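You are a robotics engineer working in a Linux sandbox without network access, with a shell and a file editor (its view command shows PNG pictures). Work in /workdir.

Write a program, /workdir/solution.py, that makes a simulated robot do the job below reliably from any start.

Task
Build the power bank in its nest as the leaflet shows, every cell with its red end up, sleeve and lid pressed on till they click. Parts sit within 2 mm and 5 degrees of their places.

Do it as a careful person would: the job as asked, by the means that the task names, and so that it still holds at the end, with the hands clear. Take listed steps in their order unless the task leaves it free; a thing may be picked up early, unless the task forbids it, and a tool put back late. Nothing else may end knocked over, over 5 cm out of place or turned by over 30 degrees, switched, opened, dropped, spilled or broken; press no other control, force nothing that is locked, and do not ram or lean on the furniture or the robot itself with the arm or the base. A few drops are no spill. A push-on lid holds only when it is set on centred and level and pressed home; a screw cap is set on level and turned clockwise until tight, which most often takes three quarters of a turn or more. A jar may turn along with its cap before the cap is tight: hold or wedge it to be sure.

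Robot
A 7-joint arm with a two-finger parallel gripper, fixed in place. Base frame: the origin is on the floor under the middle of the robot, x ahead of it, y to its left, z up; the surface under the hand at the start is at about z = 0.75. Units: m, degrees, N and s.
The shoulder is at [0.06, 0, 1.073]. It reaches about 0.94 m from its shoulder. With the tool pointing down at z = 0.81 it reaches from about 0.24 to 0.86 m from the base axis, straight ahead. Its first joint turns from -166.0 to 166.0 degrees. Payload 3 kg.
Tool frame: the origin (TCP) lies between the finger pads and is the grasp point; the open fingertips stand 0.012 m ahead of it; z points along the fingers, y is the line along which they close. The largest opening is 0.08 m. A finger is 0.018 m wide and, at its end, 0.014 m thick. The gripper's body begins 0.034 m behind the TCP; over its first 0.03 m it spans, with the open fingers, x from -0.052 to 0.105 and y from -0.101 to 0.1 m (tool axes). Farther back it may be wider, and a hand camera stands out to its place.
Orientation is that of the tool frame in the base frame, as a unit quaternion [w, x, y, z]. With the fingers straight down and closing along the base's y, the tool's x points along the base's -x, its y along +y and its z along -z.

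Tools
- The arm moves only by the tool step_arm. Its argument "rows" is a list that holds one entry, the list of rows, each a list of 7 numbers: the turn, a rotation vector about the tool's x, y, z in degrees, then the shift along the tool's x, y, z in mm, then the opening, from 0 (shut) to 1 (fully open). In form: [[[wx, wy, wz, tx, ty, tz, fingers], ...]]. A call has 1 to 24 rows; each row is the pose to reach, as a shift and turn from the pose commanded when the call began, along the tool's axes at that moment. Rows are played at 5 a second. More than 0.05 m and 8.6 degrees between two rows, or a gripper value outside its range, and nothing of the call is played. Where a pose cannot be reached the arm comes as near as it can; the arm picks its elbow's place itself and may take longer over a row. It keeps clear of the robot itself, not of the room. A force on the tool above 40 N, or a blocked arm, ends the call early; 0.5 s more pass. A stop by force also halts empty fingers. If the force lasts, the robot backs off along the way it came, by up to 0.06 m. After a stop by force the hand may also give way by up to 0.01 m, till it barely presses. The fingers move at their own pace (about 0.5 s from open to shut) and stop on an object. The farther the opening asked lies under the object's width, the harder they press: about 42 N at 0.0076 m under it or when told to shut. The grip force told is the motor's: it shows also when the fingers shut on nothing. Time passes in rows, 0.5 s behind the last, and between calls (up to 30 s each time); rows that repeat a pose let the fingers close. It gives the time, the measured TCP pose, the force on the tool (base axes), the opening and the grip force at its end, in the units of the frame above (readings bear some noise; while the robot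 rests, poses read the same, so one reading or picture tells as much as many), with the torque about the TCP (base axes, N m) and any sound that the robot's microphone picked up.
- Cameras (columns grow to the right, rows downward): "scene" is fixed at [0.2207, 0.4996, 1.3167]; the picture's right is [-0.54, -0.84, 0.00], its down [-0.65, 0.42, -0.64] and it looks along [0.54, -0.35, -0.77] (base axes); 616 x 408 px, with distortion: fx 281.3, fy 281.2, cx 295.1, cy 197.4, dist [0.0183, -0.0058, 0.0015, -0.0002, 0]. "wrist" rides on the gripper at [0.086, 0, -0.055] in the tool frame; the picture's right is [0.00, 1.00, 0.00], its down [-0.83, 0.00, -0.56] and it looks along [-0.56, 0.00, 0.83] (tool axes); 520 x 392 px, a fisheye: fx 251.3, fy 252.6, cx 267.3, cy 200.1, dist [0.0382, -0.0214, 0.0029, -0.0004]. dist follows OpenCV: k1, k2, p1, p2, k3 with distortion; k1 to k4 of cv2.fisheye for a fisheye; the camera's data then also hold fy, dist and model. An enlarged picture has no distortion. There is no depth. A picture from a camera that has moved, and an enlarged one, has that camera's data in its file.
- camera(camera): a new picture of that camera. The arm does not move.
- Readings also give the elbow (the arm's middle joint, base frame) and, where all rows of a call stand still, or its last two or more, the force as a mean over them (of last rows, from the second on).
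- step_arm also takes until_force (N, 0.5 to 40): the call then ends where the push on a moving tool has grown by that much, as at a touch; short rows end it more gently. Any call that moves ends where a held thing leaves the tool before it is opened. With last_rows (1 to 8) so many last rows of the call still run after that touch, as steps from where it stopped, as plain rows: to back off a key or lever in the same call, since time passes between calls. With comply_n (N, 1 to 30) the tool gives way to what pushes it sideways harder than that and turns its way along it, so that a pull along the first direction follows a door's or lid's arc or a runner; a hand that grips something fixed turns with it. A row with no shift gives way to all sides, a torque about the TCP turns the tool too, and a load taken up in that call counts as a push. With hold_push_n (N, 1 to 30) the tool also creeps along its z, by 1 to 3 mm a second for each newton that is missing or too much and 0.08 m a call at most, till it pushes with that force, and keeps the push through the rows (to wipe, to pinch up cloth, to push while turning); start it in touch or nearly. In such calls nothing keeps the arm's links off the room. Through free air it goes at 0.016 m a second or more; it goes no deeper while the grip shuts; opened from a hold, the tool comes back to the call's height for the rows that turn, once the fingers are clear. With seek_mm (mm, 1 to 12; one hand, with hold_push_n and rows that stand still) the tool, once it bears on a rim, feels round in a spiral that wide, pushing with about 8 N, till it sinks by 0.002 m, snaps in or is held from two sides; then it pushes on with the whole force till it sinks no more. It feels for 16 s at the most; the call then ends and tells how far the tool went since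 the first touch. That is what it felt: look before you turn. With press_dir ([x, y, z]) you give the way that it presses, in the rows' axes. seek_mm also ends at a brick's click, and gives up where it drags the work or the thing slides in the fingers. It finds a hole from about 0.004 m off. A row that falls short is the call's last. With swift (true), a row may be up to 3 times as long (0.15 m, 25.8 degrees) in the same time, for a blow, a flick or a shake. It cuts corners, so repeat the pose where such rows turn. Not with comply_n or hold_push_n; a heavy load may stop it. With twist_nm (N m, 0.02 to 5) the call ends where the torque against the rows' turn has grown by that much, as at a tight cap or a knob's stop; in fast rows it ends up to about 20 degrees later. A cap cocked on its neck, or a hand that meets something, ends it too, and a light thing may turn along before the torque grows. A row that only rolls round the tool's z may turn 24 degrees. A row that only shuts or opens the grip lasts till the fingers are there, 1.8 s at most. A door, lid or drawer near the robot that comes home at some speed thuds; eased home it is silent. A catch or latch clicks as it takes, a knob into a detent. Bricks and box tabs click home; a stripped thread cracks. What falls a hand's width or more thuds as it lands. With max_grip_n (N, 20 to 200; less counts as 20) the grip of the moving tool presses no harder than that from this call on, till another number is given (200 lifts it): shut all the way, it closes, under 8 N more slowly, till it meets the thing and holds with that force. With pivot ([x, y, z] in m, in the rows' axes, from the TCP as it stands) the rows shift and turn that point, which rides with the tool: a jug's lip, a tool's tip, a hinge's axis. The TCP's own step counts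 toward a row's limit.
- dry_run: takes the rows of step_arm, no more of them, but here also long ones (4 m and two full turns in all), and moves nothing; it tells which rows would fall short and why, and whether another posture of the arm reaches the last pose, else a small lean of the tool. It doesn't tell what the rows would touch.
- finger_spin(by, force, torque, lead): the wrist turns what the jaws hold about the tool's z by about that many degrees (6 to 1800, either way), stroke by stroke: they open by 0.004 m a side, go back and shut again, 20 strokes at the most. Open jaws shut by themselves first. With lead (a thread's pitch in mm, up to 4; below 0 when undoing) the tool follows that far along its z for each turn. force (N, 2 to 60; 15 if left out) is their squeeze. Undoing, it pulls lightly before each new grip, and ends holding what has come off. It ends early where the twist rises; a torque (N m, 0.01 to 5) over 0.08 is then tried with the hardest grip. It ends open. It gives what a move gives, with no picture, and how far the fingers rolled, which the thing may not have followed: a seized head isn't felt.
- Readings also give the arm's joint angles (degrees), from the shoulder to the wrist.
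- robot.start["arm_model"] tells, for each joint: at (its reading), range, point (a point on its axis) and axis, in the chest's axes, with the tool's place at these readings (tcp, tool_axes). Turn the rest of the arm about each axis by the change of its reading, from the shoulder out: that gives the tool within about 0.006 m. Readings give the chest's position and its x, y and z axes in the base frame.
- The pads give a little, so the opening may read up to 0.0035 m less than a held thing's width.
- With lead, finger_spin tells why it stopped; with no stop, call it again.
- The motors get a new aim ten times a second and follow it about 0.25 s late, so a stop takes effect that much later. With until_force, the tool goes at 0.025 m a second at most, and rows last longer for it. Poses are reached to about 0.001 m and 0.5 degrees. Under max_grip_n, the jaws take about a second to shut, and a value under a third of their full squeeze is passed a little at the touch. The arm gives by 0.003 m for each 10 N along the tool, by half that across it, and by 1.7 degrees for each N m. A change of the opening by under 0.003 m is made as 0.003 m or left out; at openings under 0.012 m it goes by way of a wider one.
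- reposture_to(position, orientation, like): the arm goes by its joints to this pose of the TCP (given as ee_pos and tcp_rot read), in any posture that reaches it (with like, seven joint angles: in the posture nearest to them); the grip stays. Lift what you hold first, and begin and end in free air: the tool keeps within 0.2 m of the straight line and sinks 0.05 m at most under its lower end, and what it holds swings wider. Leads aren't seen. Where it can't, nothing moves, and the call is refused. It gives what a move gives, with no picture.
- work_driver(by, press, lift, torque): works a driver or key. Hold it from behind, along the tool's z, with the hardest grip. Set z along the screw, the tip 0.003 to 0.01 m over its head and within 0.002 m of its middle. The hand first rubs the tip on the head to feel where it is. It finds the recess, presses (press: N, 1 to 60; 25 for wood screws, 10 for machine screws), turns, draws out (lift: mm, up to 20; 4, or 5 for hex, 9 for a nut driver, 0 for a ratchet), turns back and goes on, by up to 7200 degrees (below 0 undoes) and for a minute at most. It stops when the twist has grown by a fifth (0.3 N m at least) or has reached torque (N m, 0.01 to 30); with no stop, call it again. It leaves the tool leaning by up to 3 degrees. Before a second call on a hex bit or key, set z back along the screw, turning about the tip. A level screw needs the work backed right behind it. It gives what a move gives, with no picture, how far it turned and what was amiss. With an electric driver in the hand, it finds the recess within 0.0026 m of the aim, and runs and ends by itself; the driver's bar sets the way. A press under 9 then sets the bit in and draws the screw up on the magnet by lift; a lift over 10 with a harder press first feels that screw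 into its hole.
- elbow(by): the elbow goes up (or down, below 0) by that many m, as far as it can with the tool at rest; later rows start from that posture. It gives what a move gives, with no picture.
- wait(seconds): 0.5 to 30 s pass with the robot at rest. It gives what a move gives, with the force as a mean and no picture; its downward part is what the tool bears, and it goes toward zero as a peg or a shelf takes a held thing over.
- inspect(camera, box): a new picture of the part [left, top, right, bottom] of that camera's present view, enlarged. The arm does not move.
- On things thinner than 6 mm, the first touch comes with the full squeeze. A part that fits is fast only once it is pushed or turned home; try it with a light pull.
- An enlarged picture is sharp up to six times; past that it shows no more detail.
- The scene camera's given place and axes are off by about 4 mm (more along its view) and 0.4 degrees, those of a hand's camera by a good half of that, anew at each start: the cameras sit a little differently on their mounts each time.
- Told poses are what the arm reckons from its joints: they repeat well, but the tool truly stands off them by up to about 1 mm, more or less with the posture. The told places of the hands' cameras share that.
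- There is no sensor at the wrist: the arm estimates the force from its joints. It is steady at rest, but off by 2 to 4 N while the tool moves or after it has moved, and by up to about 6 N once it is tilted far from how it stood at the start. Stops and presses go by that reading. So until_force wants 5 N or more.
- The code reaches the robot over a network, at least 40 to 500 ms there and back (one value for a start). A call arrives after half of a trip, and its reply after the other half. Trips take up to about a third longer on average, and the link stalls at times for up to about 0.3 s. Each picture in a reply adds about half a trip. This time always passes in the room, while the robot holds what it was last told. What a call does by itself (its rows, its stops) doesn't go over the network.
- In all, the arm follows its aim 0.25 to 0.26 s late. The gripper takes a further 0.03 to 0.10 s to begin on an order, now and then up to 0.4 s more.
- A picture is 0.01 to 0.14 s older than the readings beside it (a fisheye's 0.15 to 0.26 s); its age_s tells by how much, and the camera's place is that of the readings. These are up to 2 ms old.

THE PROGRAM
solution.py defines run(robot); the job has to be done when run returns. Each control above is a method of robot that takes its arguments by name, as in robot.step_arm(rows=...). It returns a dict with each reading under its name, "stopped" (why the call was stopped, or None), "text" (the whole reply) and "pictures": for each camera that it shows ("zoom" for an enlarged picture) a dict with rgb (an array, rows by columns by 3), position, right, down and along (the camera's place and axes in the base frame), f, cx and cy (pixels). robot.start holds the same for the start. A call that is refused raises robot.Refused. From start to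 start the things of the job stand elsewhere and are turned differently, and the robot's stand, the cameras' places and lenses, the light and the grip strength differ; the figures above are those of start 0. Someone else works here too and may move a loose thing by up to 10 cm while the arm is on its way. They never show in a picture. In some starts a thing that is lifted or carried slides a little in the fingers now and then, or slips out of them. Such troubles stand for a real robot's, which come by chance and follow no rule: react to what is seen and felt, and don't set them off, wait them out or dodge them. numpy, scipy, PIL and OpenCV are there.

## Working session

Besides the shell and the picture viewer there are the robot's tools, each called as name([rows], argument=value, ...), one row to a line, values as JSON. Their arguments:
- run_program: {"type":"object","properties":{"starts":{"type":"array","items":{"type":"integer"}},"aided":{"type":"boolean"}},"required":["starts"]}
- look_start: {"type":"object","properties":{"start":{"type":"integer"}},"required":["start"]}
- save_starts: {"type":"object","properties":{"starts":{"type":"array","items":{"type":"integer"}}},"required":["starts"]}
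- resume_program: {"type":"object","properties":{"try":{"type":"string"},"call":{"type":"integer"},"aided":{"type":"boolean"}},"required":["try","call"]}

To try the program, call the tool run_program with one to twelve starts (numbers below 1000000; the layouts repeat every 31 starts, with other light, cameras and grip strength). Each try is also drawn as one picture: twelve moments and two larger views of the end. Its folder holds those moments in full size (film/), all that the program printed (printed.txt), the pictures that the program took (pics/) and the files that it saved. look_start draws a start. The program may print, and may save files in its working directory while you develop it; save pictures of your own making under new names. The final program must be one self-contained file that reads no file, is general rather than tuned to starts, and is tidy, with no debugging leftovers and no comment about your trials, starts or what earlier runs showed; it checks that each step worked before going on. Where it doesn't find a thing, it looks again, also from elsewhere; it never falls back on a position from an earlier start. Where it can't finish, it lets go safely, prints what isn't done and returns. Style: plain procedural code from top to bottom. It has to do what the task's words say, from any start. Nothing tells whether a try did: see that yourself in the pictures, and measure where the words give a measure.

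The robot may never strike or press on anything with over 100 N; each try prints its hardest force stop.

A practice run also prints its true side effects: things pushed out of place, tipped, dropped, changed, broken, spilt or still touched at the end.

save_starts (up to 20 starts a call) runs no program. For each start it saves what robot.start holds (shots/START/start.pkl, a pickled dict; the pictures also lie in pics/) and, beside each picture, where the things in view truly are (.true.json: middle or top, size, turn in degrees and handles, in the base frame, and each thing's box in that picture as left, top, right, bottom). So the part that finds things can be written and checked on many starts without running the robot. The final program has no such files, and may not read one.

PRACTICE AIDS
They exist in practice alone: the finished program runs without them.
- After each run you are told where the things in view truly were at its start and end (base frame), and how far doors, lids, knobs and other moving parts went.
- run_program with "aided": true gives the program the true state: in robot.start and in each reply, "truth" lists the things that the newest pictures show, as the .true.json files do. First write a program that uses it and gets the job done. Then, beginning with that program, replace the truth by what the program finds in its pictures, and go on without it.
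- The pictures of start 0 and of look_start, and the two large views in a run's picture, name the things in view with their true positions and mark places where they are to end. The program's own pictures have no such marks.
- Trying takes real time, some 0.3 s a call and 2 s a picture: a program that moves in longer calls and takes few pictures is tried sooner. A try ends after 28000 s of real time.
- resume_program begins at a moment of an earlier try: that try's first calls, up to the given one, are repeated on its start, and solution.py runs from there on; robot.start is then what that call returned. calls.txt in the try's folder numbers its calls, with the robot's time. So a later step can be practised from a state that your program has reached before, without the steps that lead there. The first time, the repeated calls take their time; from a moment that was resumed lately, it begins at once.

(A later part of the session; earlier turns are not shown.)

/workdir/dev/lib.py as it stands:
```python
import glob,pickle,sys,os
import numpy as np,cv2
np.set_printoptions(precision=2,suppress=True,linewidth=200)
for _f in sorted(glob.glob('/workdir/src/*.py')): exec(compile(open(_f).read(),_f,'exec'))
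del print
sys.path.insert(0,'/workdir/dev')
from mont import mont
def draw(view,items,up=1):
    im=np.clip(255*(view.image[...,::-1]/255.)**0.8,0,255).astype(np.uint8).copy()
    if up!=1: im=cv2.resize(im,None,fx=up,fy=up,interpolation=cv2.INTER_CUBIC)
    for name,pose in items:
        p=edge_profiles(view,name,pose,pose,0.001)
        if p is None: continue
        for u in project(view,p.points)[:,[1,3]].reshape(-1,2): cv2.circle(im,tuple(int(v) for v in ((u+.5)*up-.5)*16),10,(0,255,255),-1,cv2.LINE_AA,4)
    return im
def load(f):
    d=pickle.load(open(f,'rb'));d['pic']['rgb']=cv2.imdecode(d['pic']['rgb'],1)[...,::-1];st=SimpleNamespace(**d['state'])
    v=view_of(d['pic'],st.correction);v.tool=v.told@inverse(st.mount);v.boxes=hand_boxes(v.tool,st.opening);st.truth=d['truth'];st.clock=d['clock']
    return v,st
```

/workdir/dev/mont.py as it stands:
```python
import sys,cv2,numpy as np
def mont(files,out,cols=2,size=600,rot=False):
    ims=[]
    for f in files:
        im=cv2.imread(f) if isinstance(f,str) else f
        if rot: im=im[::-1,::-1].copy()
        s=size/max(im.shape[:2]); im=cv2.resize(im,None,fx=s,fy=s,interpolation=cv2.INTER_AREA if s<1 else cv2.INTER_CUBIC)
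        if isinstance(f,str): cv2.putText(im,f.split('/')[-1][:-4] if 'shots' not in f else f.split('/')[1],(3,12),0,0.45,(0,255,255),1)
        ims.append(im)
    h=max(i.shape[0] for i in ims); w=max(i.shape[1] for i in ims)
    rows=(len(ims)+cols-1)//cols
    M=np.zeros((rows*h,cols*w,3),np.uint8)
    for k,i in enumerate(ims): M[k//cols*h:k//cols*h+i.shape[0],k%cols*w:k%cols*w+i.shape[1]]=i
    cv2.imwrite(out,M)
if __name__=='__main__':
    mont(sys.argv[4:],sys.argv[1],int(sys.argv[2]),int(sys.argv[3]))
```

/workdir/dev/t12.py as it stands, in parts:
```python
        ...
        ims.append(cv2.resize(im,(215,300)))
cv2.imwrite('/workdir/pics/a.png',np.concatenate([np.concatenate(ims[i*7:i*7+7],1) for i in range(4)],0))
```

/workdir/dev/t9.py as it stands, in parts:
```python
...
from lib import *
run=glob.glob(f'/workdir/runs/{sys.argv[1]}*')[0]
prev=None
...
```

run_program(starts=[94,96,98,100,103,118,121,123], aided=true)

```text
start 94: the program ran to its end; ended at 1379 s after 776 calls; force stops 0; side effects: pb cell0 on the floor; picture: runs/012_start94/film.png
truly, at the start (base frame, m): contact plate middle [0.69, 0.45, 0.762], turned -90.0 degrees; cell spacer middle [0.841, 0.19, 0.76], turned 8.0 degrees; battery cell middle [0.575, 0.496, 0.763], turned -90.0 degrees; battery cell middle [0.575, 0.461, 0.763], turned -90.0 degrees; battery cell middle [0.575, 0.427, 0.763], turned -90.0 degrees; battery cell middle [0.575, 0.394, 0.763], turned -90.0 degrees; battery cell middle [0.575, 0.359, 0.763], turned -90.0 degrees; battery cell middle [0.575, 0.326, 0.763], turned -90.0 degrees; contact cap middle [0.714, 0.123, 0.756], turned -93.0 degrees; socket board middle [0.813, 0.396, 0.758], turned 168.0 degrees; metal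 sleeve middle [0.599, 0.201, 0.776], turned 45.0 degrees; power bank lid middle [0.658, 0.025, 0.755], turned -83.0 degrees; power bank foot middle [0.715, 0.285, 0.762], turned -90.0 degrees
truly, at the end (base frame, m): contact plate middle [0.714, 0.286, 0.76], turned -90.0 degrees; cell spacer middle [0.714, 0.285, 0.771], turned 90.0 degrees; battery cell middle [0.838, 0.133, 0.009], turned -112.0 degrees; battery cell middle [0.725, 0.307, 0.793], turned -167.0 degrees; battery cell middle [0.703, 0.285, 0.793], turned -125.0 degrees; battery cell middle [0.725, 0.286, 0.793], turned 54.0 degrees; battery cell middle [0.703, 0.264, 0.793], turned -12.0 degrees; battery cell middle [0.725, 0.264, 0.793], turned 34.0 degrees; contact cap middle [0.714, 0.123, 0.756], turned -93.0 degrees; socket board middle [0.775, 0.005, 0.758], turned 60.0 degrees; metal sleeve middle [0.604, 0.194, 0.777], turned 39.0 degrees; power bank lid middle [0.658, 0.025, 0.755], turned -83.0 degrees; power bank foot middle [0.715, 0.286, 0.762], turned -90.0 degrees; leaflet middle [1.025, 0.318, 0.883], turned -95.0 degrees
TROUBLE (stress) cell [-122.   74.   43.] z [-1.  0. -0.] 312.9
TROUBLE (stress) cell [-121.   90.   34.] z [-1.  0. -0.] 375.6
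TROUBLE (stress) cell [-72. -92. 123.] z [-0.7  0.6  0.4] 556.8
TROUBLE (stress) cell [-174.  -84.   76.] z [ 0.6  0.8 -0. ] 621.6
Trouble: the cell slipped out of the fingers.
Trouble: the cell slipped out of the fingers.
Trouble: no cell is to be seen.
Trouble: no cell is to be seen.
Trouble: no cell is to be seen.
Trouble: no cell is to be seen.
Trouble: no cell is to be seen.
Trouble: no cell is to be seen.
Not done: cell, cap, board, sleeve, lid.

start 96: the program ran to its end; ended at 1907 s after 1062 calls; force stops 0; side effects: none; picture: runs/012_start96/film.png
truly, at the start (base frame, m): contact plate middle [0.636, 0.501, 0.762], turned -88.0 degrees; cell spacer middle [0.752, 0.522, 0.76], turned 95.0 degrees; battery cell middle [0.525, 0.546, 0.763], turned -90.0 degrees; battery cell middle [0.525, 0.511, 0.763], turned -90.0 degrees; battery cell middle [0.525, 0.477, 0.763], turned -90.0 degrees; battery cell middle [0.525, 0.444, 0.763], turned -90.0 degrees; battery cell middle [0.525, 0.409, 0.763], turned -90.0 degrees; battery cell middle [0.525, 0.376, 0.763], turned -90.0 degrees; contact cap middle [0.79, 0.205, 0.756], turned -1.0 degrees; socket board middle [0.619, 0.24, 0.758], turned -126.0 degrees; metal sleeve middle [0.649, 0.142, 0.776], turned 33.0 degrees; power bank lid middle [0.527, 0.157, 0.755], turned -133.0 degrees; power bank foot middle [0.665, 0.335, 0.762], turned -90.0 degrees; charger box middle [0.51, -0.093, 0.786], turned -87.0 degrees; charger box middle [0.572, -0.093, 0.786], turned -83.0 degrees
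truly, at the end (base frame, m): contact plate middle [0.664, 0.335, 0.76], turned -90.0 degrees; cell spacer middle [0.658, 0.361, 0.79], turned 113.0 degrees; battery cell middle [0.525, 0.546, 0.763], turned -90.0 degrees; battery cell middle [0.525, 0.511, 0.763], turned -90.0 degrees; battery cell middle [0.525, 0.477, 0.763], turned -90.0 degrees; battery cell middle [0.514, 0.375, 0.763], turned 90.0 degrees; battery cell middle [0.68, 0.362, 0.793], turned 146.0 degrees; battery cell middle [0.601, 0.358, 0.765], turned 52.0 degrees; contact cap middle [0.79, 0.205, 0.756], turned -1.0 degrees; socket board middle [0.619, 0.24, 0.758], turned -126.0 degrees; metal sleeve middle [0.692, 0.177, 0.777], turned 33.0 degrees; power bank lid middle [0.533, 0.15, 0.755], turned -132.0 degrees; power bank foot middle [0.665, 0.336, 0.762], turned -90.0 degrees
TROUBLE (stress) spacer [ 96. 106.  24.] z [ 0.1 -0.   1. ] 193.7
TROUBLE (stress) cell [-56.  36.  44.] z [-0. -0.  1.] 364.6
TROUBLE (stress) cell [-112.   73.   42.] z [-1. -0. -0.] 518.6
TROUBLE (stress) cell [-121.   78.   43.] z [-1.  0.  0.] 586.6
TROUBLE (stress) cell [ 9. 24. 88.] z [ 0. -0.  1.] 698.0
Trouble: the cell could not be taken where it lay.
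Trouble: the cell is not where it was.
Trouble: the cell does not go in.
Trouble: the cell does not go in.
Trouble: the cell does not go in.
Trouble: the cell does not go in.
Trouble: the cell does not go in.
Trouble: the cell does not go in.
Trouble: the cell does not go in.
Not done: cell, cell, cell, cell, cap, board, sleeve, lid.

start 98: the program ran to its end; ended at 750 s after 385 calls; force stops 0; side effects: none; picture: runs/012_start98/film.png
truly, at the start (base frame, m): contact plate middle [0.74, 0.4, 0.762], turned -90.0 degrees; cell spacer middle [0.598, 0.536, 0.76], turned 14.0 degrees; battery cell middle [0.625, 0.445, 0.763], turned -90.0 degrees; battery cell middle [0.625, 0.411, 0.763], turned -90.0 degrees; battery cell middle [0.625, 0.377, 0.763], turned -90.0 degrees; battery cell middle [0.625, 0.343, 0.763], turned -90.0 degrees; battery cell middle [0.625, 0.309, 0.763], turned -90.0 degrees; battery cell middle [0.625, 0.275, 0.763], turned -90.0 degrees; contact cap middle [0.885, 0.325, 0.756], turned 99.0 degrees; socket board middle [0.593, 0.215, 0.758], turned 38.0 degrees; metal sleeve middle [0.701, 0.024, 0.776], turned -22.0 degrees; power bank lid middle [0.884, 0.223, 0.755], turned 149.0 degrees
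truly, at the end (base frame, m): contact plate middle [0.766, 0.235, 0.76], turned -90.0 degrees; cell spacer middle [0.766, 0.236, 0.771], turned 90.0 degrees; battery cell middle [0.625, 0.445, 0.763], turned -90.0 degrees; battery cell middle [0.625, 0.411, 0.763], turned -90.0 degrees; battery cell middle [0.625, 0.377, 0.763], turned -90.0 degrees; battery cell middle [0.625, 0.343, 0.763], turned -90.0 degrees; battery cell middle [0.625, 0.309, 0.763], turned -90.0 degrees; battery cell middle [0.658, 0.196, 0.759], turned 56.0 degrees; contact cap middle [0.645, 0.136, 0.756], turned -47.0 degrees; socket board middle [0.593, 0.212, 0.758], turned 37.0 degrees; metal sleeve middle [0.701, 0.024, 0.776], turned -22.0 degrees; power bank lid middle [0.745, 0.116, 0.755], turned 70.0 degrees; power bank foot middle [0.765, 0.235, 0.762], turned -90.0 degrees; charger box middle [0.672, -0.193, 0.786], turned -83.0 degrees; leaflet middle [1.073, 0.246, 0.883], turned -87.0 degrees; charger box middle [0.61, -0.193, 0.786], turned -87.0 degrees
TROUBLE (stress) spacer [-142.  272.   31.] z [-0. -0.  1.] 239.3
TROUBLE (stress) cell [-150.    1.   51.] z [-0.  1. -0.] 349.8
TROUBLE (stress) cell [-72. -63. 121.] z [-0.8  0.5  0.2] 453.8
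Trouble: the fingers met something on the way to the cell.
Trouble: the fingers met something on the way to the cell.
Trouble: the fingers met something on the way to the cell.
Trouble: the fingers met something on the way to the cell.
Trouble: the fingers met something on the way to the cell.
Not done: cell, cell, cell, cell, cell, cell, cap, board, sleeve, lid.

start 100: the program ran to its end; ended at 1443 s after 841 calls; force stops 0; side effects: none; picture: runs/012_start100/film.png
truly, at the start (base frame, m): contact plate middle [0.099, 0.665, 0.762], turned -45.0 degrees; cell spacer middle [0.118, 0.754, 0.76], turned 136.0 degrees; battery cell middle [-0.014, 0.615, 0.763], turned -45.0 degrees; battery cell middle [0.01, 0.591, 0.763], turned -45.0 degrees; battery cell middle [0.034, 0.567, 0.763], turned -45.0 degrees; battery cell middle [0.058, 0.543, 0.763], turned -45.0 degrees; battery cell middle [0.082, 0.519, 0.763], turned -45.0 degrees; battery cell middle [0.106, 0.495, 0.763], turned -45.0 degrees; contact cap middle [0.401, 0.517, 0.756], turned 75.0 degrees; socket board middle [0.346, 0.638, 0.758], turned -76.0 degrees; metal sleeve middle [0.223, 0.389, 0.776], turned -41.0 degrees; power bank lid middle [0.393, 0.357, 0.755], turned -122.0 degrees
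truly, at the end (base frame, m): socket board middle [0.233, 0.567, 0.836], turned 135.0 degrees; metal sleeve middle [0.233, 0.566, 0.804], turned -45.0 degrees; power bank lid middle [0.233, 0.566, 0.84], turned -45.0 degrees; power bank foot middle [0.233, 0.566, 0.762], turned -45.0 degrees; leaflet middle [0.432, 0.784, 0.883], turned -45.0 degrees
TROUBLE (stress) plate [-5. 76. 34.] z [0. 0. 1.] 114.2
TROUBLE (stress) cell [-130.   69.   44.] z [-0.9 -0.5 -0.1] 269.4
TROUBLE (stress) cell [ 11. -23.  28.] z [-0.  0.  1.] 353.0
TROUBLE (nudge) cell
TROUBLE (stress) cell [-57. -14.  50.] z [-0.8  0.5  0.3] 553.5
TROUBLE (stress) cell [-106.   49.   65.] z [0. 0. 1.] 660.8
TROUBLE (stress) cap [ 37. -57.  89.] z [0. 0. 1.] 1050.4
TROUBLE (stress) board [ 0.  1. 83.] z [ 0. -0.  1.] 1194.2
Done: the power bank is built.

start 103: the program ran to its end; ended at 378 s after 216 calls; force stops 0; side effects: none; picture: runs/012_start103/film.png
truly, at the start (base frame, m): contact plate middle [0.64, 0.5, 0.762], turned -90.0 degrees; cell spacer middle [0.701, 0.597, 0.76], turned -45.0 degrees; battery cell middle [0.525, 0.545, 0.763], turned -90.0 degrees; battery cell middle [0.525, 0.511, 0.763], turned -90.0 degrees; battery cell middle [0.525, 0.477, 0.763], turned -90.0 degrees; battery cell middle [0.525, 0.443, 0.763], turned -90.0 degrees; battery cell middle [0.525, 0.409, 0.763], turned -90.0 degrees; battery cell middle [0.525, 0.375, 0.763], turned -90.0 degrees; contact cap middle [0.662, 0.2, 0.756], turned -74.0 degrees; socket board middle [0.75, 0.426, 0.758], turned 37.0 degrees; metal sleeve middle [0.557, 0.204, 0.776], turned -108.0 degrees; power bank lid middle [0.553, 0.111, 0.755], turned -179.0 degrees
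truly, at the end (base frame, m): contact plate middle [0.666, 0.335, 0.76], turned -90.0 degrees; cell spacer middle [0.701, 0.597, 0.76], turned -45.0 degrees; battery cell middle [0.525, 0.545, 0.763], turned -90.0 degrees; battery cell middle [0.525, 0.511, 0.763], turned -90.0 degrees; battery cell middle [0.525, 0.477, 0.763], turned -90.0 degrees; battery cell middle [0.525, 0.443, 0.763], turned -90.0 degrees; battery cell middle [0.525, 0.409, 0.763], turned -90.0 degrees; battery cell middle [0.525, 0.375, 0.763], turned -90.0 degrees; contact cap middle [0.662, 0.2, 0.756], turned -74.0 degrees; socket board middle [0.75, 0.426, 0.758], turned 37.0 degrees; metal sleeve middle [0.557, 0.204, 0.776], turned -108.0 degrees; power bank lid middle [0.553, 0.111, 0.755], turned -179.0 degrees; power bank foot middle [0.665, 0.335, 0.762], turned -90.0 degrees; leaflet middle [0.991, 0.336, 0.883], turned -88.0 degrees
TROUBLE (stress) plate [ 1.  7. 31.] z [0. 0. 1.] 104.1
TROUBLE (nudge) plate
Trouble: the spacer is not where it was.
Trouble: no spacer is to be seen.
Trouble: no spacer is to be seen.
Trouble: no spacer is to be seen.
Trouble: no spacer is to be seen.
Trouble: no spacer is to be seen.
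Trouble: no spacer is to be seen.
Not done: spacer, cell, cell, cell, cell, cell, cell, cap, board, sleeve, lid.

start 118: the program ran to its end; ended at 1630 s after 966 calls; force stops 0; side effects: none; picture: runs/012_start118/film.png
truly, at the start (base frame, m): contact plate middle [0.665, 0.24, 0.762], turned -45.0 degrees; cell spacer middle [0.899, 0.091, 0.76], turned 119.0 degrees; battery cell middle [0.551, 0.191, 0.763], turned -45.0 degrees; battery cell middle [0.576, 0.167, 0.763], turned -45.0 degrees; battery cell middle [0.6, 0.143, 0.763], turned -45.0 degrees; battery cell middle [0.623, 0.119, 0.763], turned -45.0 degrees; battery cell middle [0.648, 0.095, 0.763], turned -45.0 degrees; battery cell middle [0.672, 0.071, 0.763], turned -45.0 degrees; contact cap middle [0.88, -0.05, 0.756], turned -90.0 degrees; socket board middle [0.73, 0.282, 0.758], turned 148.0 degrees; metal sleeve middle [0.761, 0.014, 0.776], turned 131.0 degrees; power bank lid middle [0.798, -0.112, 0.755], turned 89.0 degrees; phone back middle [0.455, 0.464, 0.786], turned -45.0 degrees; scrap tray middle [0.402, 0.616, 0.76], turned -45.0 degrees; leaflet middle [0.656, 0.679, 0.883], turned -45.0 degrees
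truly, at the end (base frame, m): socket board middle [0.8, 0.141, 0.836], turned 135.0 degrees; metal sleeve middle [0.8, 0.141, 0.804], turned -44.0 degrees; power bank lid middle [0.8, 0.141, 0.84], turned 135.0 degrees; power bank foot middle [0.8, 0.141, 0.762], turned -45.0 degrees; leaflet middle [0.986, 0.302, 0.883], turned -56.0 degrees
TROUBLE (stress) plate [ -7. 112.  37.] z [-0. -0.  1.] 132.2
TROUBLE (stress) spacer [ 50. 251.  45.] z [-0.   0.1  1. ] 261.8
TROUBLE (stress) cell [ 45. 242.  39.] z [-0.9 -0.4 -0. ] 375.8
TROUBLE (stress) cell [-114.   73.   43.] z [-1. -0. -0.] 535.5
TROUBLE (stress) cell [-120.  125.   66.] z [ 0.  -0.7  0.7] 718.6
TROUBLE (stress) cell [-124.  108.   62.] z [ 0.1 -0.4  0.9] 840.0
TROUBLE (stress) board [ 52. 149.  81.] z [ 0. -0.  1.] 1281.5
TROUBLE (stress) sleeve [-203.  -60.   57.] z [1.  0.2 0. ] 1387.4
Done: the power bank is built.

start 121: the program ran to its end; ended at 1598 s after 900 calls; force stops 0; side effects: none; picture: runs/012_start121/film.png
truly, at the start (base frame, m): contact plate middle [0.69, 0.4, 0.762], turned -90.0 degrees; cell spacer middle [0.757, 0.499, 0.76], turned -2.0 degrees; battery cell middle [0.575, 0.445, 0.763], turned -90.0 degrees; battery cell middle [0.575, 0.411, 0.763], turned -90.0 degrees; battery cell middle [0.575, 0.377, 0.763], turned -90.0 degrees; battery cell middle [0.575, 0.343, 0.763], turned -90.0 degrees; battery cell middle [0.575, 0.309, 0.763], turned -90.0 degrees; battery cell middle [0.575, 0.275, 0.763], turned -90.0 degrees; contact cap middle [0.661, 0.036, 0.756], turned -150.0 degrees; socket board middle [0.536, 0.207, 0.758], turned -52.0 degrees; metal sleeve middle [0.785, 0.136, 0.786], turned 177.0 degrees; power bank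 lid middle [0.551, 0.113, 0.755], turned -61.0 degrees
truly, at the end (base frame, m): socket board middle [0.716, 0.235, 0.836], turned -90.0 degrees; metal sleeve middle [0.715, 0.235, 0.804], turned -90.0 degrees; power bank lid middle [0.715, 0.235, 0.84], turned -90.0 degrees; power bank foot middle [0.715, 0.235, 0.762], turned -90.0 degrees; leaflet middle [0.977, 0.253, 0.883], turned -83.0 degrees
TROUBLE (stress) spacer [-65. 277.  30.] z [-0.4 -0.5  0.8] 157.7
TROUBLE (stress) cell [-107.    7.  128.] z [-1.   0.2  0.1] 310.6
TROUBLE (stress) cell [-110.  -63.   10.] z [-1.  -0.2 -0. ] 375.2
TROUBLE (stress) cell [-115.   -7.   41.] z [-1.  -0.1  0. ] 445.4
TROUBLE (stress) cell [-14.  23.  44.] z [-0. -0.  1.] 554.9
TROUBLE (stress) sleeve [  28. -263.   30.] z [0. 0. 1.] 629.5
TROUBLE (nudge) cell
TROUBLE (nudge) cell
TROUBLE (stress) lid [-10. -12. 107.] z [-0.  0.  1.] 1489.0
Done: the power bank is built.

start 123: the program ran to its end; ended at 660 s after 341 calls; force stops 0; side effects: none; picture: runs/012_start123/film.png
truly, at the start (base frame, m): contact plate middle [0.69, 0.45, 0.762], turned -90.0 degrees; cell spacer middle [0.828, 0.415, 0.76], turned 24.0 degrees; battery cell middle [0.575, 0.495, 0.763], turned -90.0 degrees; battery cell middle [0.575, 0.461, 0.763], turned -90.0 degrees; battery cell middle [0.575, 0.427, 0.763], turned -90.0 degrees; battery cell middle [0.575, 0.393, 0.763], turned -90.0 degrees; battery cell middle [0.575, 0.359, 0.763], turned -90.0 degrees; battery cell middle [0.575, 0.325, 0.763], turned -90.0 degrees; contact cap middle [0.83, 0.183, 0.756], turned 162.0 degrees; socket board middle [0.769, 0.089, 0.758], turned 48.0 degrees; metal sleeve middle [0.662, 0.164, 0.776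], turned 175.0 degrees; power bank lid middle [0.571, 0.012, 0.755], turned 143.0 degrees
truly, at the end (base frame, m): contact plate middle [0.716, 0.286, 0.76], turned -90.0 degrees; cell spacer middle [0.715, 0.286, 0.771], turned -91.0 degrees; battery cell middle [0.575, 0.495, 0.763], turned -90.0 degrees; battery cell middle [0.575, 0.461, 0.763], turned -90.0 degrees; battery cell middle [0.575, 0.427, 0.763], turned -90.0 degrees; battery cell middle [0.575, 0.393, 0.763], turned -90.0 degrees; battery cell middle [0.575, 0.359, 0.763], turned -90.0 degrees; battery cell middle [0.624, 0.33, 0.759], turned 169.0 degrees; contact cap middle [0.83, 0.183, 0.756], turned 162.0 degrees; socket board middle [0.769, 0.089, 0.758], turned 48.0 degrees; metal sleeve middle [0.662, 0.164, 0.776], turned 175.0 degrees; power bank lid middle [0.571, 0.012, 0.755], turned 143.0 degrees; power bank foot middle [0.715, 0.285, 0.762], turned -90.0 degrees; leaflet middle [1.031, 0.29, 0.883], turned -100.0 degrees
Trouble: the spacer slipped out of the fingers.
TROUBLE (stress) cell [-138.   37.   53.] z [-0. -0.  1.] 367.3
Trouble: the cell is not where it was.
Trouble: the cell is not where it was.
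Trouble: the cell is not where it was.
Trouble: the cell is not where it was.
Trouble: the cell is not where it was.
Trouble: the cell is not where it was.
Not done: cell, cell, cell, cell, cell, cell, cap, board, sleeve, lid.
```

```bash
cd /workdir; cd runs; echo == 94; grep -n "slipped\|found\|=====" 012_start94/log.txt | tail -n 28 | cut -c1-120 | head -n 18; grep -n -B3 "left the tool" 012_start94/moves.txt | cut -c1-200; echo == 123;  grep -n -B3 "left the tool" 012_start123/moves.txt | cut -c1-200
```

```text
== 94
169:===== trouble 561.1
184:found cell [0.56  0.228 0.76 ] [ 0.573  0.819 -0.014]
186:===== cell 598.6
191:Trouble: the cell slipped out of the fingers (emulated).
192:===== trouble 626.3
207:found cell [0.56  0.228 0.759] [ 0.569  0.822 -0.007]
209:===== cell 665.2
226:===== cell 756.0
235:Trouble: the cell slipped out of the fingers.
236:===== trouble 805.9
253:found cell [0.555 0.428 0.763] [-1.     0.    -0.012]
255:===== cell 845.0
267:===== cell 896.9
284:===== cell 976.8
293:Trouble: the cell slipped out of the fingers.
294:===== trouble 1038.6
312:===== cell 1109.5
314:===== trouble 1109.5
308-801.3 move [0.5246, 0.4273, 0.7696] err [-0.3  0.2  0.1] F [1.3, -1.1, 0.3] open 0.0272 q [  46   40   -1  112 -102   30  -40]  
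309-802.4 move [0.5245, 0.4273, 0.7696] err [-0.4  0.2  0.1] F [1.2, -1.1, 0.3] open 0.0272 q [  46   40   -1  112 -102   31  -40]  
310-803.9 move [0.5245, 0.4275, 0.7696] err [-0.4  0.4  0.1] F [1.3, -0.6, 0.2] open 0.0171 q [  46   40   -1  112 -102   30  -40]  
311:805.9 move [0.5243, 0.427, 0.7994] err [-0.6 -0.1 -0.1] F [1.5, -1.6, -1.8] open 0.0 q [ 46  36  -1 114 -99  30 -44] stopped in row 6: the held thing left the tool; the commanded pose is  
--
403-1030.8 move [0.5252, 0.4949, 0.7692] err [ 0.  -0.2 -0.3] F [-0.6, -2.8, -0.8] open 0.0171 q [ 51  45  -1 102 -90  32 -50]  
404-1032.7 move [0.5248, 0.4949, 0.7992] err [-0.4 -0.2 -0.3] F [1.9, -0.8, -1.2] open 0.0171 q [ 50  42  -1 104 -88  32 -53]  
405-1035.8 move [0.5252, 0.4949, 0.8885] err [ 0.  -0.2 -1. ] F [0.6, -1.5, -1.4] open 0.0171 q [ 49  30   2 109 -79  34 -63]  
406:1038.6 swing [0.5755, 0.3962, 0.8533] err [ -4.4 -41.4 -36.2] F [4.9, -1.7, -2.9] open 0.0 q [  30   34    8  104   -5   43 -104] the held thing left the tool; the commanded pose is now the measur
== 123
63-199.8 move [0.6933, 0.0059, 0.7731] err [0.2 0.2 0.4] F [0.3, 2.8, -0.1] open 0.0563 q [  2  41  -1 107   1  33  -1]  
64-201.0 move [0.6933, 0.0059, 0.7732] err [0.2 0.2 0.5] F [0.2, 2.7, -0.1] open 0.0563 q [  2  41  -1 107   1  33  -1]  
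65-202.6 move [0.6931, 0.0059, 0.7732] err [0.  0.2 0.5] F [0.7, 0.0, -1.0] open 0.0462 q [  2  41  -1 107   1  33  -1]  
66:204.6 move [0.6928, 0.006, 0.8029] err [-0.3  0.3  0.2] F [1.9, 0.9, -0.4] open 0.0 q [  2  37  -1 108   1  35  -1] stopped in row 6: the held thing left the tool; the commanded pose is  
```

```bash
cd /workdir/runs; echo == 103; sed -n '/===== spacer/,$p' 012_start103/log.txt | sed 's/np.float64//g' | head -n 36 | cut -c1-150; echo == 123; sed -n '/TROUBLE (stress) cell/,$p' 012_start123/log.txt | sed 's/np.float64//g' | head -n 32 | cut -c1-150
```

```text
== 103
===== spacer 168.2
move spacer False 12.0 6.6 69 [ 0.06 -0.24  0.  ]
  view 23 t=181.7
  fit spacer [0.6997, 0.5961, 0.7504] d [-1.6 -5.6  0.1] [ 0.   0.  -0.4] s 0.54
Trouble: the spacer is not where it was.
===== trouble 181.7
  view 24 t=194.5
  view 25 t=198.5
  view 26 t=202.1
leads spacer [([0.703, 0.596, 0.76], (0.42)), ([0.603, 0.768, 0.76], (0.09)), ([0.69, 0.579, 0.76], (0.35)), ([0.701, 0.602, 0.76], 0.5), ([0.665, 0.3
  view 27 t=206.3
  view 28 t=211.2
  view 29 t=218.8
   guess [0.662 0.333 0.77 ] z [0.004 0.02  1.   ] s 0.37 0.17 True
   guess [0.604 0.445 0.813] z [-0.185  0.774  0.605] s 0.00 0.00 False
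   guess [0.604 0.445 0.813] z [ 0.185 -0.774 -0.605] s 0.00 -0.10 False
   guess [0.581 0.21  0.799] z [-0.729 -0.683 -0.031] s 0.00 -0.10 False
   guess [0.581 0.21  0.799] z [0.729 0.683 0.031] s 0.00 0.00 False
   guess [0.598 0.216 0.811] z [ 0.887  0.443 -0.133] s 0.00 -0.10 False
   guess [0.598 0.216 0.811] z [-0.887 -0.443  0.133] s 0.00 0.00 False
===== spacer 218.8
Trouble: no spacer is to be seen.
===== trouble 218.8
  view 30 t=225.9
  view 31 t=229.7
  view 32 t=233.1
leads spacer [([0.702, 0.599, 0.76], (0.55)), ([0.598, 0.762, 0.76], (0.19)), ([0.692, 0.582, 0.76], (0.46)), ([0.701, 0.602, 0.76], 0.5), ([0.665, 0.
  view 33 t=237.6
  view 34 t=242.3
  view 35 t=250.1
   guess [0.661 0.34  0.769] z [ 0.006 -0.012  1.   ] s 0.40 0.18 True
   guess [0.627 0.21  0.807] z [0.39  0.873 0.294] s 0.16 0.03 False
   guess [0.627 0.21  0.806] z [-0.396 -0.871 -0.291] s 0.21 -0.06 False
   guess [0.617 0.22  0.815] z [ 0.069 -0.997 -0.031] s 0.00 -0.10 False
   guess [0.617 0.22  0.815] z [-0.069  0.997  0.031] s 0.00 0.00 False
   guess [0.621 0.224 0.821] z [ 0.314  0.949 -0.014] s 0.05 -0.09 True
== 123
TROUBLE (stress) cell [-138.   37.   53.] z [-0. -0.  1.] 367.3
Trouble: the cell slipped out of the fingers (emulated).
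===== trouble 372.0
  view 34 t=383.2
  view 35 t=388.1
  view 36 t=392.4
leads cell [([0.621, 0.33, 0.759], (0.64)), ([0.577, 0.323, 0.788], 0.5), ([0.704, 0.308, 0.793], 0.4)]
  view 37 t=399.0
  view 38 t=404.7
  view 39 t=413.3
   guess [0.623 0.33  0.758] z [0.191 0.981 0.007] s 0.95 0.95 True
   guess [0.623 0.33  0.758] z [0.189 0.982 0.012] s 0.92 0.92 True
   guess [0.623 0.33  0.758] z [-0.19  -0.982 -0.012] s 0.92 0.92 True
   guess [0.623 0.33  0.758] z [-0.19  -0.982 -0.011] s 0.91 0.91 True
   guess [0.623 0.33  0.758] z [0.189 0.982 0.011] s 0.93 0.93 True
   guess [0.623 0.33  0.759] z [-0.19  -0.982 -0.012] s 0.91 0.91 True
   guess [0.623 0.33  0.759] z [0.189 0.982 0.012] s 0.91 0.91 True
found cell [0.623 0.33  0.758] [0.191 0.981 0.007]
errors  cel 2/-0 cel 2/-0 cel 3/-0 boa 1/-1 cel 2/-0 cap 2/0 cel 2/-0 lid 4/-0 sle 1/-0 cel 1/-0
===== cell 413.3
move cell False 2.0 0.0 65 [-0.124  0.04   0.013]
  view 40 t=421.4
  fit cell [0.6124, 0.2996, 0.7582] d [-4.6  1.2 -0. ] [ 0.  -0.   0.6] s 0.78
Trouble: the cell is not where it was.
===== trouble 421.4
  view 41 t=429.8
  view 42 t=434.6
  view 43 t=438.9
leads cell [([0.621, 0.332, 0.759], (0.68)), ([0.623, 0.33, 0.758], 0.5), ([0.704, 0.308, 0.793], 0.4)]
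  view 44 t=445.7
  view 45 t=451.3
  view 46 t=460.0
```

```bash
cd /workdir/dev && cat > views.py <<'EOF'
# views.py RUN cols size n n RUN2 n...  -> pics/a.png with the model state *before* the fit drawn if n ends with +
from lib import *
run=glob.glob(f'/workdir/runs/{sys.argv[1]}*')[0];ims=[]
for a in sys.argv[4:]:
    if '_' in a: run=glob.glob(f'/workdir/runs/{a}*')[0];continue
    v,st=load(f"{run}/v{int(a.rstrip('+')):03d}.pkl")
    items=[(p.name,p.pose) for p in st.loose+st.built]+([(st.held.name,v.tool@st.held.pose)] if st.held else [])
    im=draw(v,items if a.endswith('+') else []);cv2.putText(im,a,(5,20),0,.7,(0,255,0),2);ims.append(im)
mont(ims,'/workdir/pics/a.png',int(sys.argv[2]),int(sys.argv[3]))
EOF
python3 views.py 012_start103 3 440 23+ 012_start123 37 40+; cd ../runs;  echo == 98; sed -n '/453.8/,$p' 012_start98/log.txt | sed 's/np.float64//g' | grep -v "guess\|view\|errors" | head -n 12 | cut -c1-150; awk '$1>480 && $1<520' 012_start98/moves.txt | cut -c1-190 | tail -n 9
```

```text
== 98
TROUBLE (stress) cell [-72. -63. 121.] z [-0.8  0.5  0.2] 453.8
SOUND 455.2 {'heard': 'thud'}
Trouble: the cell slipped out of the fingers (emulated).
===== trouble 458.2
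leads cell [([0.657, 0.196, 0.759], (0.97)), ([0.667, 0.19, 0.765], 0.5), ([0.755, 0.257, 0.793], 0.4)]
found cell [0.658 0.196 0.759] [-0.829  0.559  0.007]
===== cell 498.0
move cell False 2.3 0.0 65 [-0.123  0.04   0.013]
  fit cell [0.6847, 0.1781, 0.7583] d [-0.3  0.3  0.1] [ 0.  -0.   0.3] s 1.00
Trouble: the fingers met something on the way to the cell.
===== trouble 514.7
leads cell [([0.658, 0.196, 0.759], (0.99)), ([0.658, 0.196, 0.759], 0.5), ([0.755, 0.257, 0.793], 0.4)]
496.7 swing [0.6397, 0.2235, 0.8778] err [-0.   0.  -0.1] F [0.6, -0.8, -0.5] open 0.08 q [ 22  27  -1 112   1  42  78]  
502.5 move [0.6397, 0.2233, 0.8777] err [-0.  -0.2 -0.2] F [0.6, -0.8, -0.4] open 0.0741 q [ 22  27  -1 112   1  42  77]  
506.4 swing [0.6589, 0.1958, 0.8198] err [0.4 0.  0.3] F [0.6, -0.1, 1.5] open 0.0741 q [ 17  35   1 109   0  37 -38]  
509.8 move [0.658, 0.1962, 0.7926] err [0.1 0.2 0. ] F [1.4, 1.7, 0.5] open 0.0741 q [ 17  38   1 108  -1  34 -38]  
511.1 move [0.6581, 0.1958, 0.7888] err [ 0.2 -0.3  0.2] F [0.3, -1.1, -0.2] open 0.0741 q [ 17  38   1 108  -1  34 -38]  
513.3 move [0.6574, 0.1963, 0.7785] err [-0.4  0.1 13.9] F [0.3, -0.5, -0.3] open 0.0741 q [ 17  40   1 108  -1  33 -38] stopped in row 7: the force on the tool changed by as much as was ask
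514.7 move [0.6577, 0.1965, 0.808] err [ 0.   0.3 -0.5] F [0.1, -0.7, -0.7] open 0.0741 q [ 17  36   1 109  -1  36 -38]  
518.1 move [0.6576, 0.195, 0.9899] err [-0.1 -1.5 -0. ] F [-0.6, -0.7, -0.5] open 0.0741 q [ 16  18   2 106   0  56 -38]  
519.7 move [0.6577, 0.1951, 0.9898] err [-0.  -1.4 -0.1] F [-0.6, -0.6, -0.5] open 0.08 q [ 16  18   2 106   0  56 -38]  
```

View /workdir/pics/a.png

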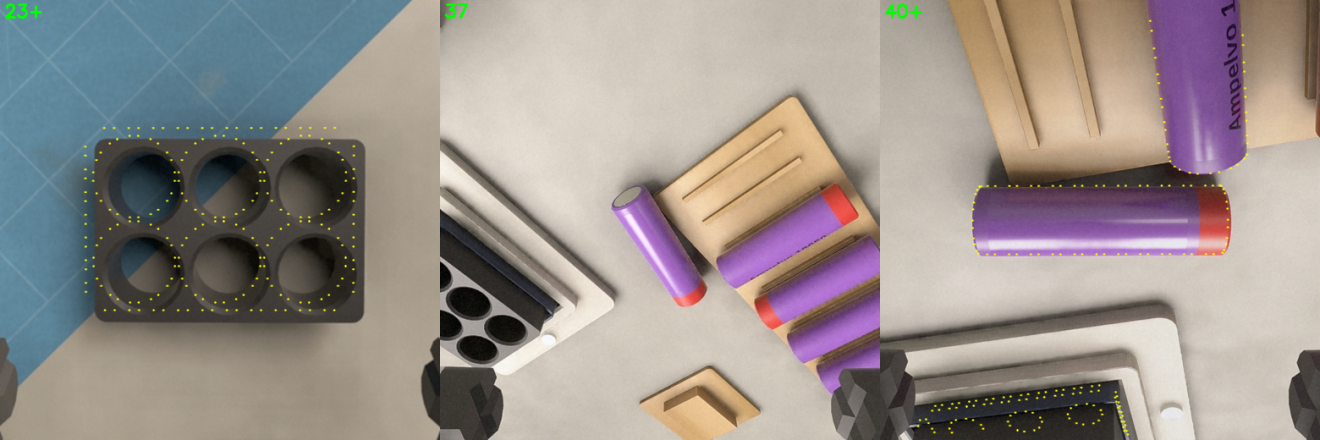

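```bash
cd /workdir/runs; ls 012_start94 | grep -v pkl | head; ls 012_start94/film; grep -n "SOUND" 012_start94/log.txt | tail -n 4; sed -n '294,312p' 012_start94/log.txt | sed 's/np.float64//g' | grep -v guess | cut -c1-170; awk '$1>1035 && $1<1050' 012_start94/moves.txt | cut -c1-330; echo == 96; sed -n '/698.0/,$p' 012_start96/log.txt | sed 's/np.float64//g' | grep -v "guess\|errors" | head -n 52 | cut -c1-140 | tr '\n' ';' | sed 's/  */ /g'
```

```text
calls.txt
film
film.png
log.txt
moves.txt
pics
printed.txt
solution.py
00_0s.png
01_54s.png
02_95s.png
03_151s.png
04_209s.png
05_326s.png
06_456s.png
07_664s.png
08_780s.png
09_960s.png
10_1127s.png
11_1379s.png
295:SOUND 1041.3 {'heard': 'thud, thud, thud, thud'}
===== trouble 1038.6
SOUND 1041.3 {'heard': 'thud, thud, thud, thud'}
  view 94 t=1049.8
  view 95 t=1054.2
  view 96 t=1058.0
leads cell [([0.677, 0.272, 0.759], (0.21)), ([0.591, 0.385, 0.785], 0.5), ([0.704, 0.308, 0.794], 0.4)]
  view 97 t=1064.3
  view 98 t=1069.5
  view 99 t=1077.7
  view 100 t=1083.5
  view 101 t=1088.8
  view 102 t=1092.5
  view 103 t=1097.1
  view 104 t=1102.4
  view 105 t=1109.5
===== cell 1109.5
1035.8 move [0.5252, 0.4949, 0.8885] err [ 0.  -0.2 -1. ] F [0.6, -1.5, -1.4] open 0.0171 q [ 49  30   2 109 -79  34 -63]  
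1038.6 swing [0.5755, 0.3962, 0.8533] err [ -4.4 -41.4 -36.2] F [4.9, -1.7, -2.9] open 0.0 q [  30   34    8  104   -5   43 -104] the held thing left the tool; the commanded pose is now the measured o 
1041.3 move [0.5734, 0.3982, 0.9906] err [-2.1  2.   0.3] F [1.4, -1.9, -1.8] open 0.0 q [  28   22   11  100   -3   58 -105]  {'heard': 'thud, thud, thud, thud'}
1043.0 move [0.5736, 0.3982, 0.9908] err [-1.9  2.   0.5] F [1.5, -1.9, -1.5] open 0.0795 q [  28   22   11  100   -3   58 -105]  
1048.6 swing [0.676, 0.2559, 1.0098] err [-0.   0.   0.1] F [1.3, -0.1, -0.2] open 0.0795 q [22 23 -2 96 12 61 89]  
== 96
TROUBLE (stress) cell [ 9. 24. 88.] z [ 0. -0. 1.] 698.0;Trouble: the cell slipped out of the fingers (emulated).;===== trouble 702.7; view 69 t=714.3; view 70 t=718.8; view 71 t=723.2;leads cell [([0.674, 0.358, 0.815], 0.5), ([0.677, 0.356, 0.794], 0.4)]; view 72 t=729.8; view 73 t=735.6; view 74 t=744.0;found cell [0.677 0.357 0.793] [ 0.001 0.003 -1. ];===== cell 744.0;Trouble: the cell could not be taken where it lay.;===== trouble 769.6; view 75 t=778.9; view 76 t=783.6; view 77 t=788.0;leads cell [([0.737, 0.357, 0.783], 0.5), ([0.677, 0.356, 0.794], 0.4)]; view 78 t=795.0; view 79 t=801.5; view 80 t=810.1;found cell [0.686 0.354 0.784] [0.858 0.132 0.496];===== cell 810.1;move cell False 8.9 5.4 18 [-0.124 0.074 0.013]; view 81 t=824.2; fit cell [0.6592, 0.3542, 0.7682] d [ 1.2 4.4 -0. ] [-0. 0. -6.3] s 0.44;Trouble: the cell is not where it was.;===== trouble 824.2; view 82 t=837.0; view 83 t=841.8; view 84 t=846.2;leads cell [([0.686, 0.354, 0.784], 0.5), ([0.677, 0.356, 0.794], 0.4)]; view 85 t=852.4; view 86 t=858.1; view 87 t=866.9;found cell [0.695 0.357 0.788] [0.767 0.001 0.642];===== cell 866.9;move cell True 0.3 0 18 [0.011 0.022 0.025]; view 88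 t=874.9; fit cell [0.6699, 0.3567, 0.767] d [ 0.1 0.2 -0. ] [-0. 0. 0.1] s 0.82; view 89 t=898.1; fit held cell [0.0422, 0.0001, 0.0513] d [-0.2 0.1 -0.3] [-0. -0. 0.] s 1.00; view 90 t=904.1; fit arm error [0.6655, 0.3338, 0.7504] d [ 0.1 -0.5 0.2] [ 0. 0. -0.] s 0.79;lower cell release 0.0 left -0.6 touched False [-1.8, 0.5, 7.4] [ 0.204 -0.256]; view 91 t=923.5; fit arm error [0.6653, 0.3336, 0.75] d [-0.1 -0.7 -0.2] [ 0. 0. -0.1] s 0.78; fit seated cell [0.6765, 0.3562, 0.7612] d [-0.4 -0.3 0.1] [0. 0. 0.] s 0.85;===== cell 923.5;move cell False 5.5 0.0 65 [-0.124 0.04 0.013]; view 92 t=932.8; fit cell [0.4928, 0.4429, 0.7632] d [-0.3 -2.3 0. ] [-0. 0. 0.2] s 0.94;
```

```bash
cd /workdir; ls; wc -l src/*.py; ls dev; ls runs 2>/dev/null | tail
```

```text
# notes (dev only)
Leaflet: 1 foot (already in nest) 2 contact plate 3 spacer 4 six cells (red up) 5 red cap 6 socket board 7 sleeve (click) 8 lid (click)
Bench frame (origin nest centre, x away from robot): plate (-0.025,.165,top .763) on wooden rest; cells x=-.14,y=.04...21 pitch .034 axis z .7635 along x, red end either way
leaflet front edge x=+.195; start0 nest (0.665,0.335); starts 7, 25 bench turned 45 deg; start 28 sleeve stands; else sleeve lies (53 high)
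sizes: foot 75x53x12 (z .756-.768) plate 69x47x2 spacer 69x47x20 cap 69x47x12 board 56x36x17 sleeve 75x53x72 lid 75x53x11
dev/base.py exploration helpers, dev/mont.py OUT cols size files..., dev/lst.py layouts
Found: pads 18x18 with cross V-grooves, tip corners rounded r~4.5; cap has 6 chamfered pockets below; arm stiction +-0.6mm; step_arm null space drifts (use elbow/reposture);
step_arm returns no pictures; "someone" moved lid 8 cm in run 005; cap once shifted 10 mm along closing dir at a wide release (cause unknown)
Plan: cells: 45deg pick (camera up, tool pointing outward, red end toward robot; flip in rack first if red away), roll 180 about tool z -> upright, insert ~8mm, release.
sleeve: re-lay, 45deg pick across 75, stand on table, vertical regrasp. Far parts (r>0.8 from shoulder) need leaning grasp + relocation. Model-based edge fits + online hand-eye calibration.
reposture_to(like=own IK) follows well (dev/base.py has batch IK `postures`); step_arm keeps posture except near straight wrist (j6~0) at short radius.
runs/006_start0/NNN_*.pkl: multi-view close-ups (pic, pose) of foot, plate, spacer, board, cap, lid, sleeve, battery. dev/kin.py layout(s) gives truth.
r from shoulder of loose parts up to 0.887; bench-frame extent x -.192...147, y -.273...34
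dims: hole pitch 22, hole d19 chamfer to 21.3; cap pocket 57x37 (60x40 at top); block 42x14; lid flange ~5 + plug 6, slot 43x15; nest plate ~124x99 (z .756), frame 90x68; rails 2mm
capture range of all chamfers ~ +-1.4mm; reading noise ~0.15mm/0.06deg per picture
Final program is built from src/*.py by dev/build.sh (concatenation)
__pycache__
dev
pics
runs
shots
solution.py
src
start0
    71 src/10_head.py
    54 src/15_dev.py
   186 src/20_shapes.py
   182 src/30_fit.py
   197 src/40_arm.py
   109 src/50_look.py
   270 src/55_find.py
   160 src/57_search.py
   320 src/60_plan.py
   269 src/70_handle.py
   231 src/80_job.py
  2049 total
55_find_truth.py
C0.pkl
base.py
build.sh
d1.txt
d2.txt
dims.py
ed.py
kin.py
lib.py
lst.py
m1.txt
m2.txt
mock.py
mock.txt
mock2.txt
mont.py
rect.py
resume.py
src_ctx3
t1.py
t10.py
t11.py
t12.py
t13.py
t14.py
t15.py
t16.py
t17.py
t18.py
t19.py
t2.py
t20.py
t21.py
t3.py
t4.py
t5.py
t6.py
t7.py
t8.py
t9.py
views.py
011_start96
011_start98
012_start100
012_start103
012_start118
012_start121
012_start123
012_start94
012_start96
012_start98
```

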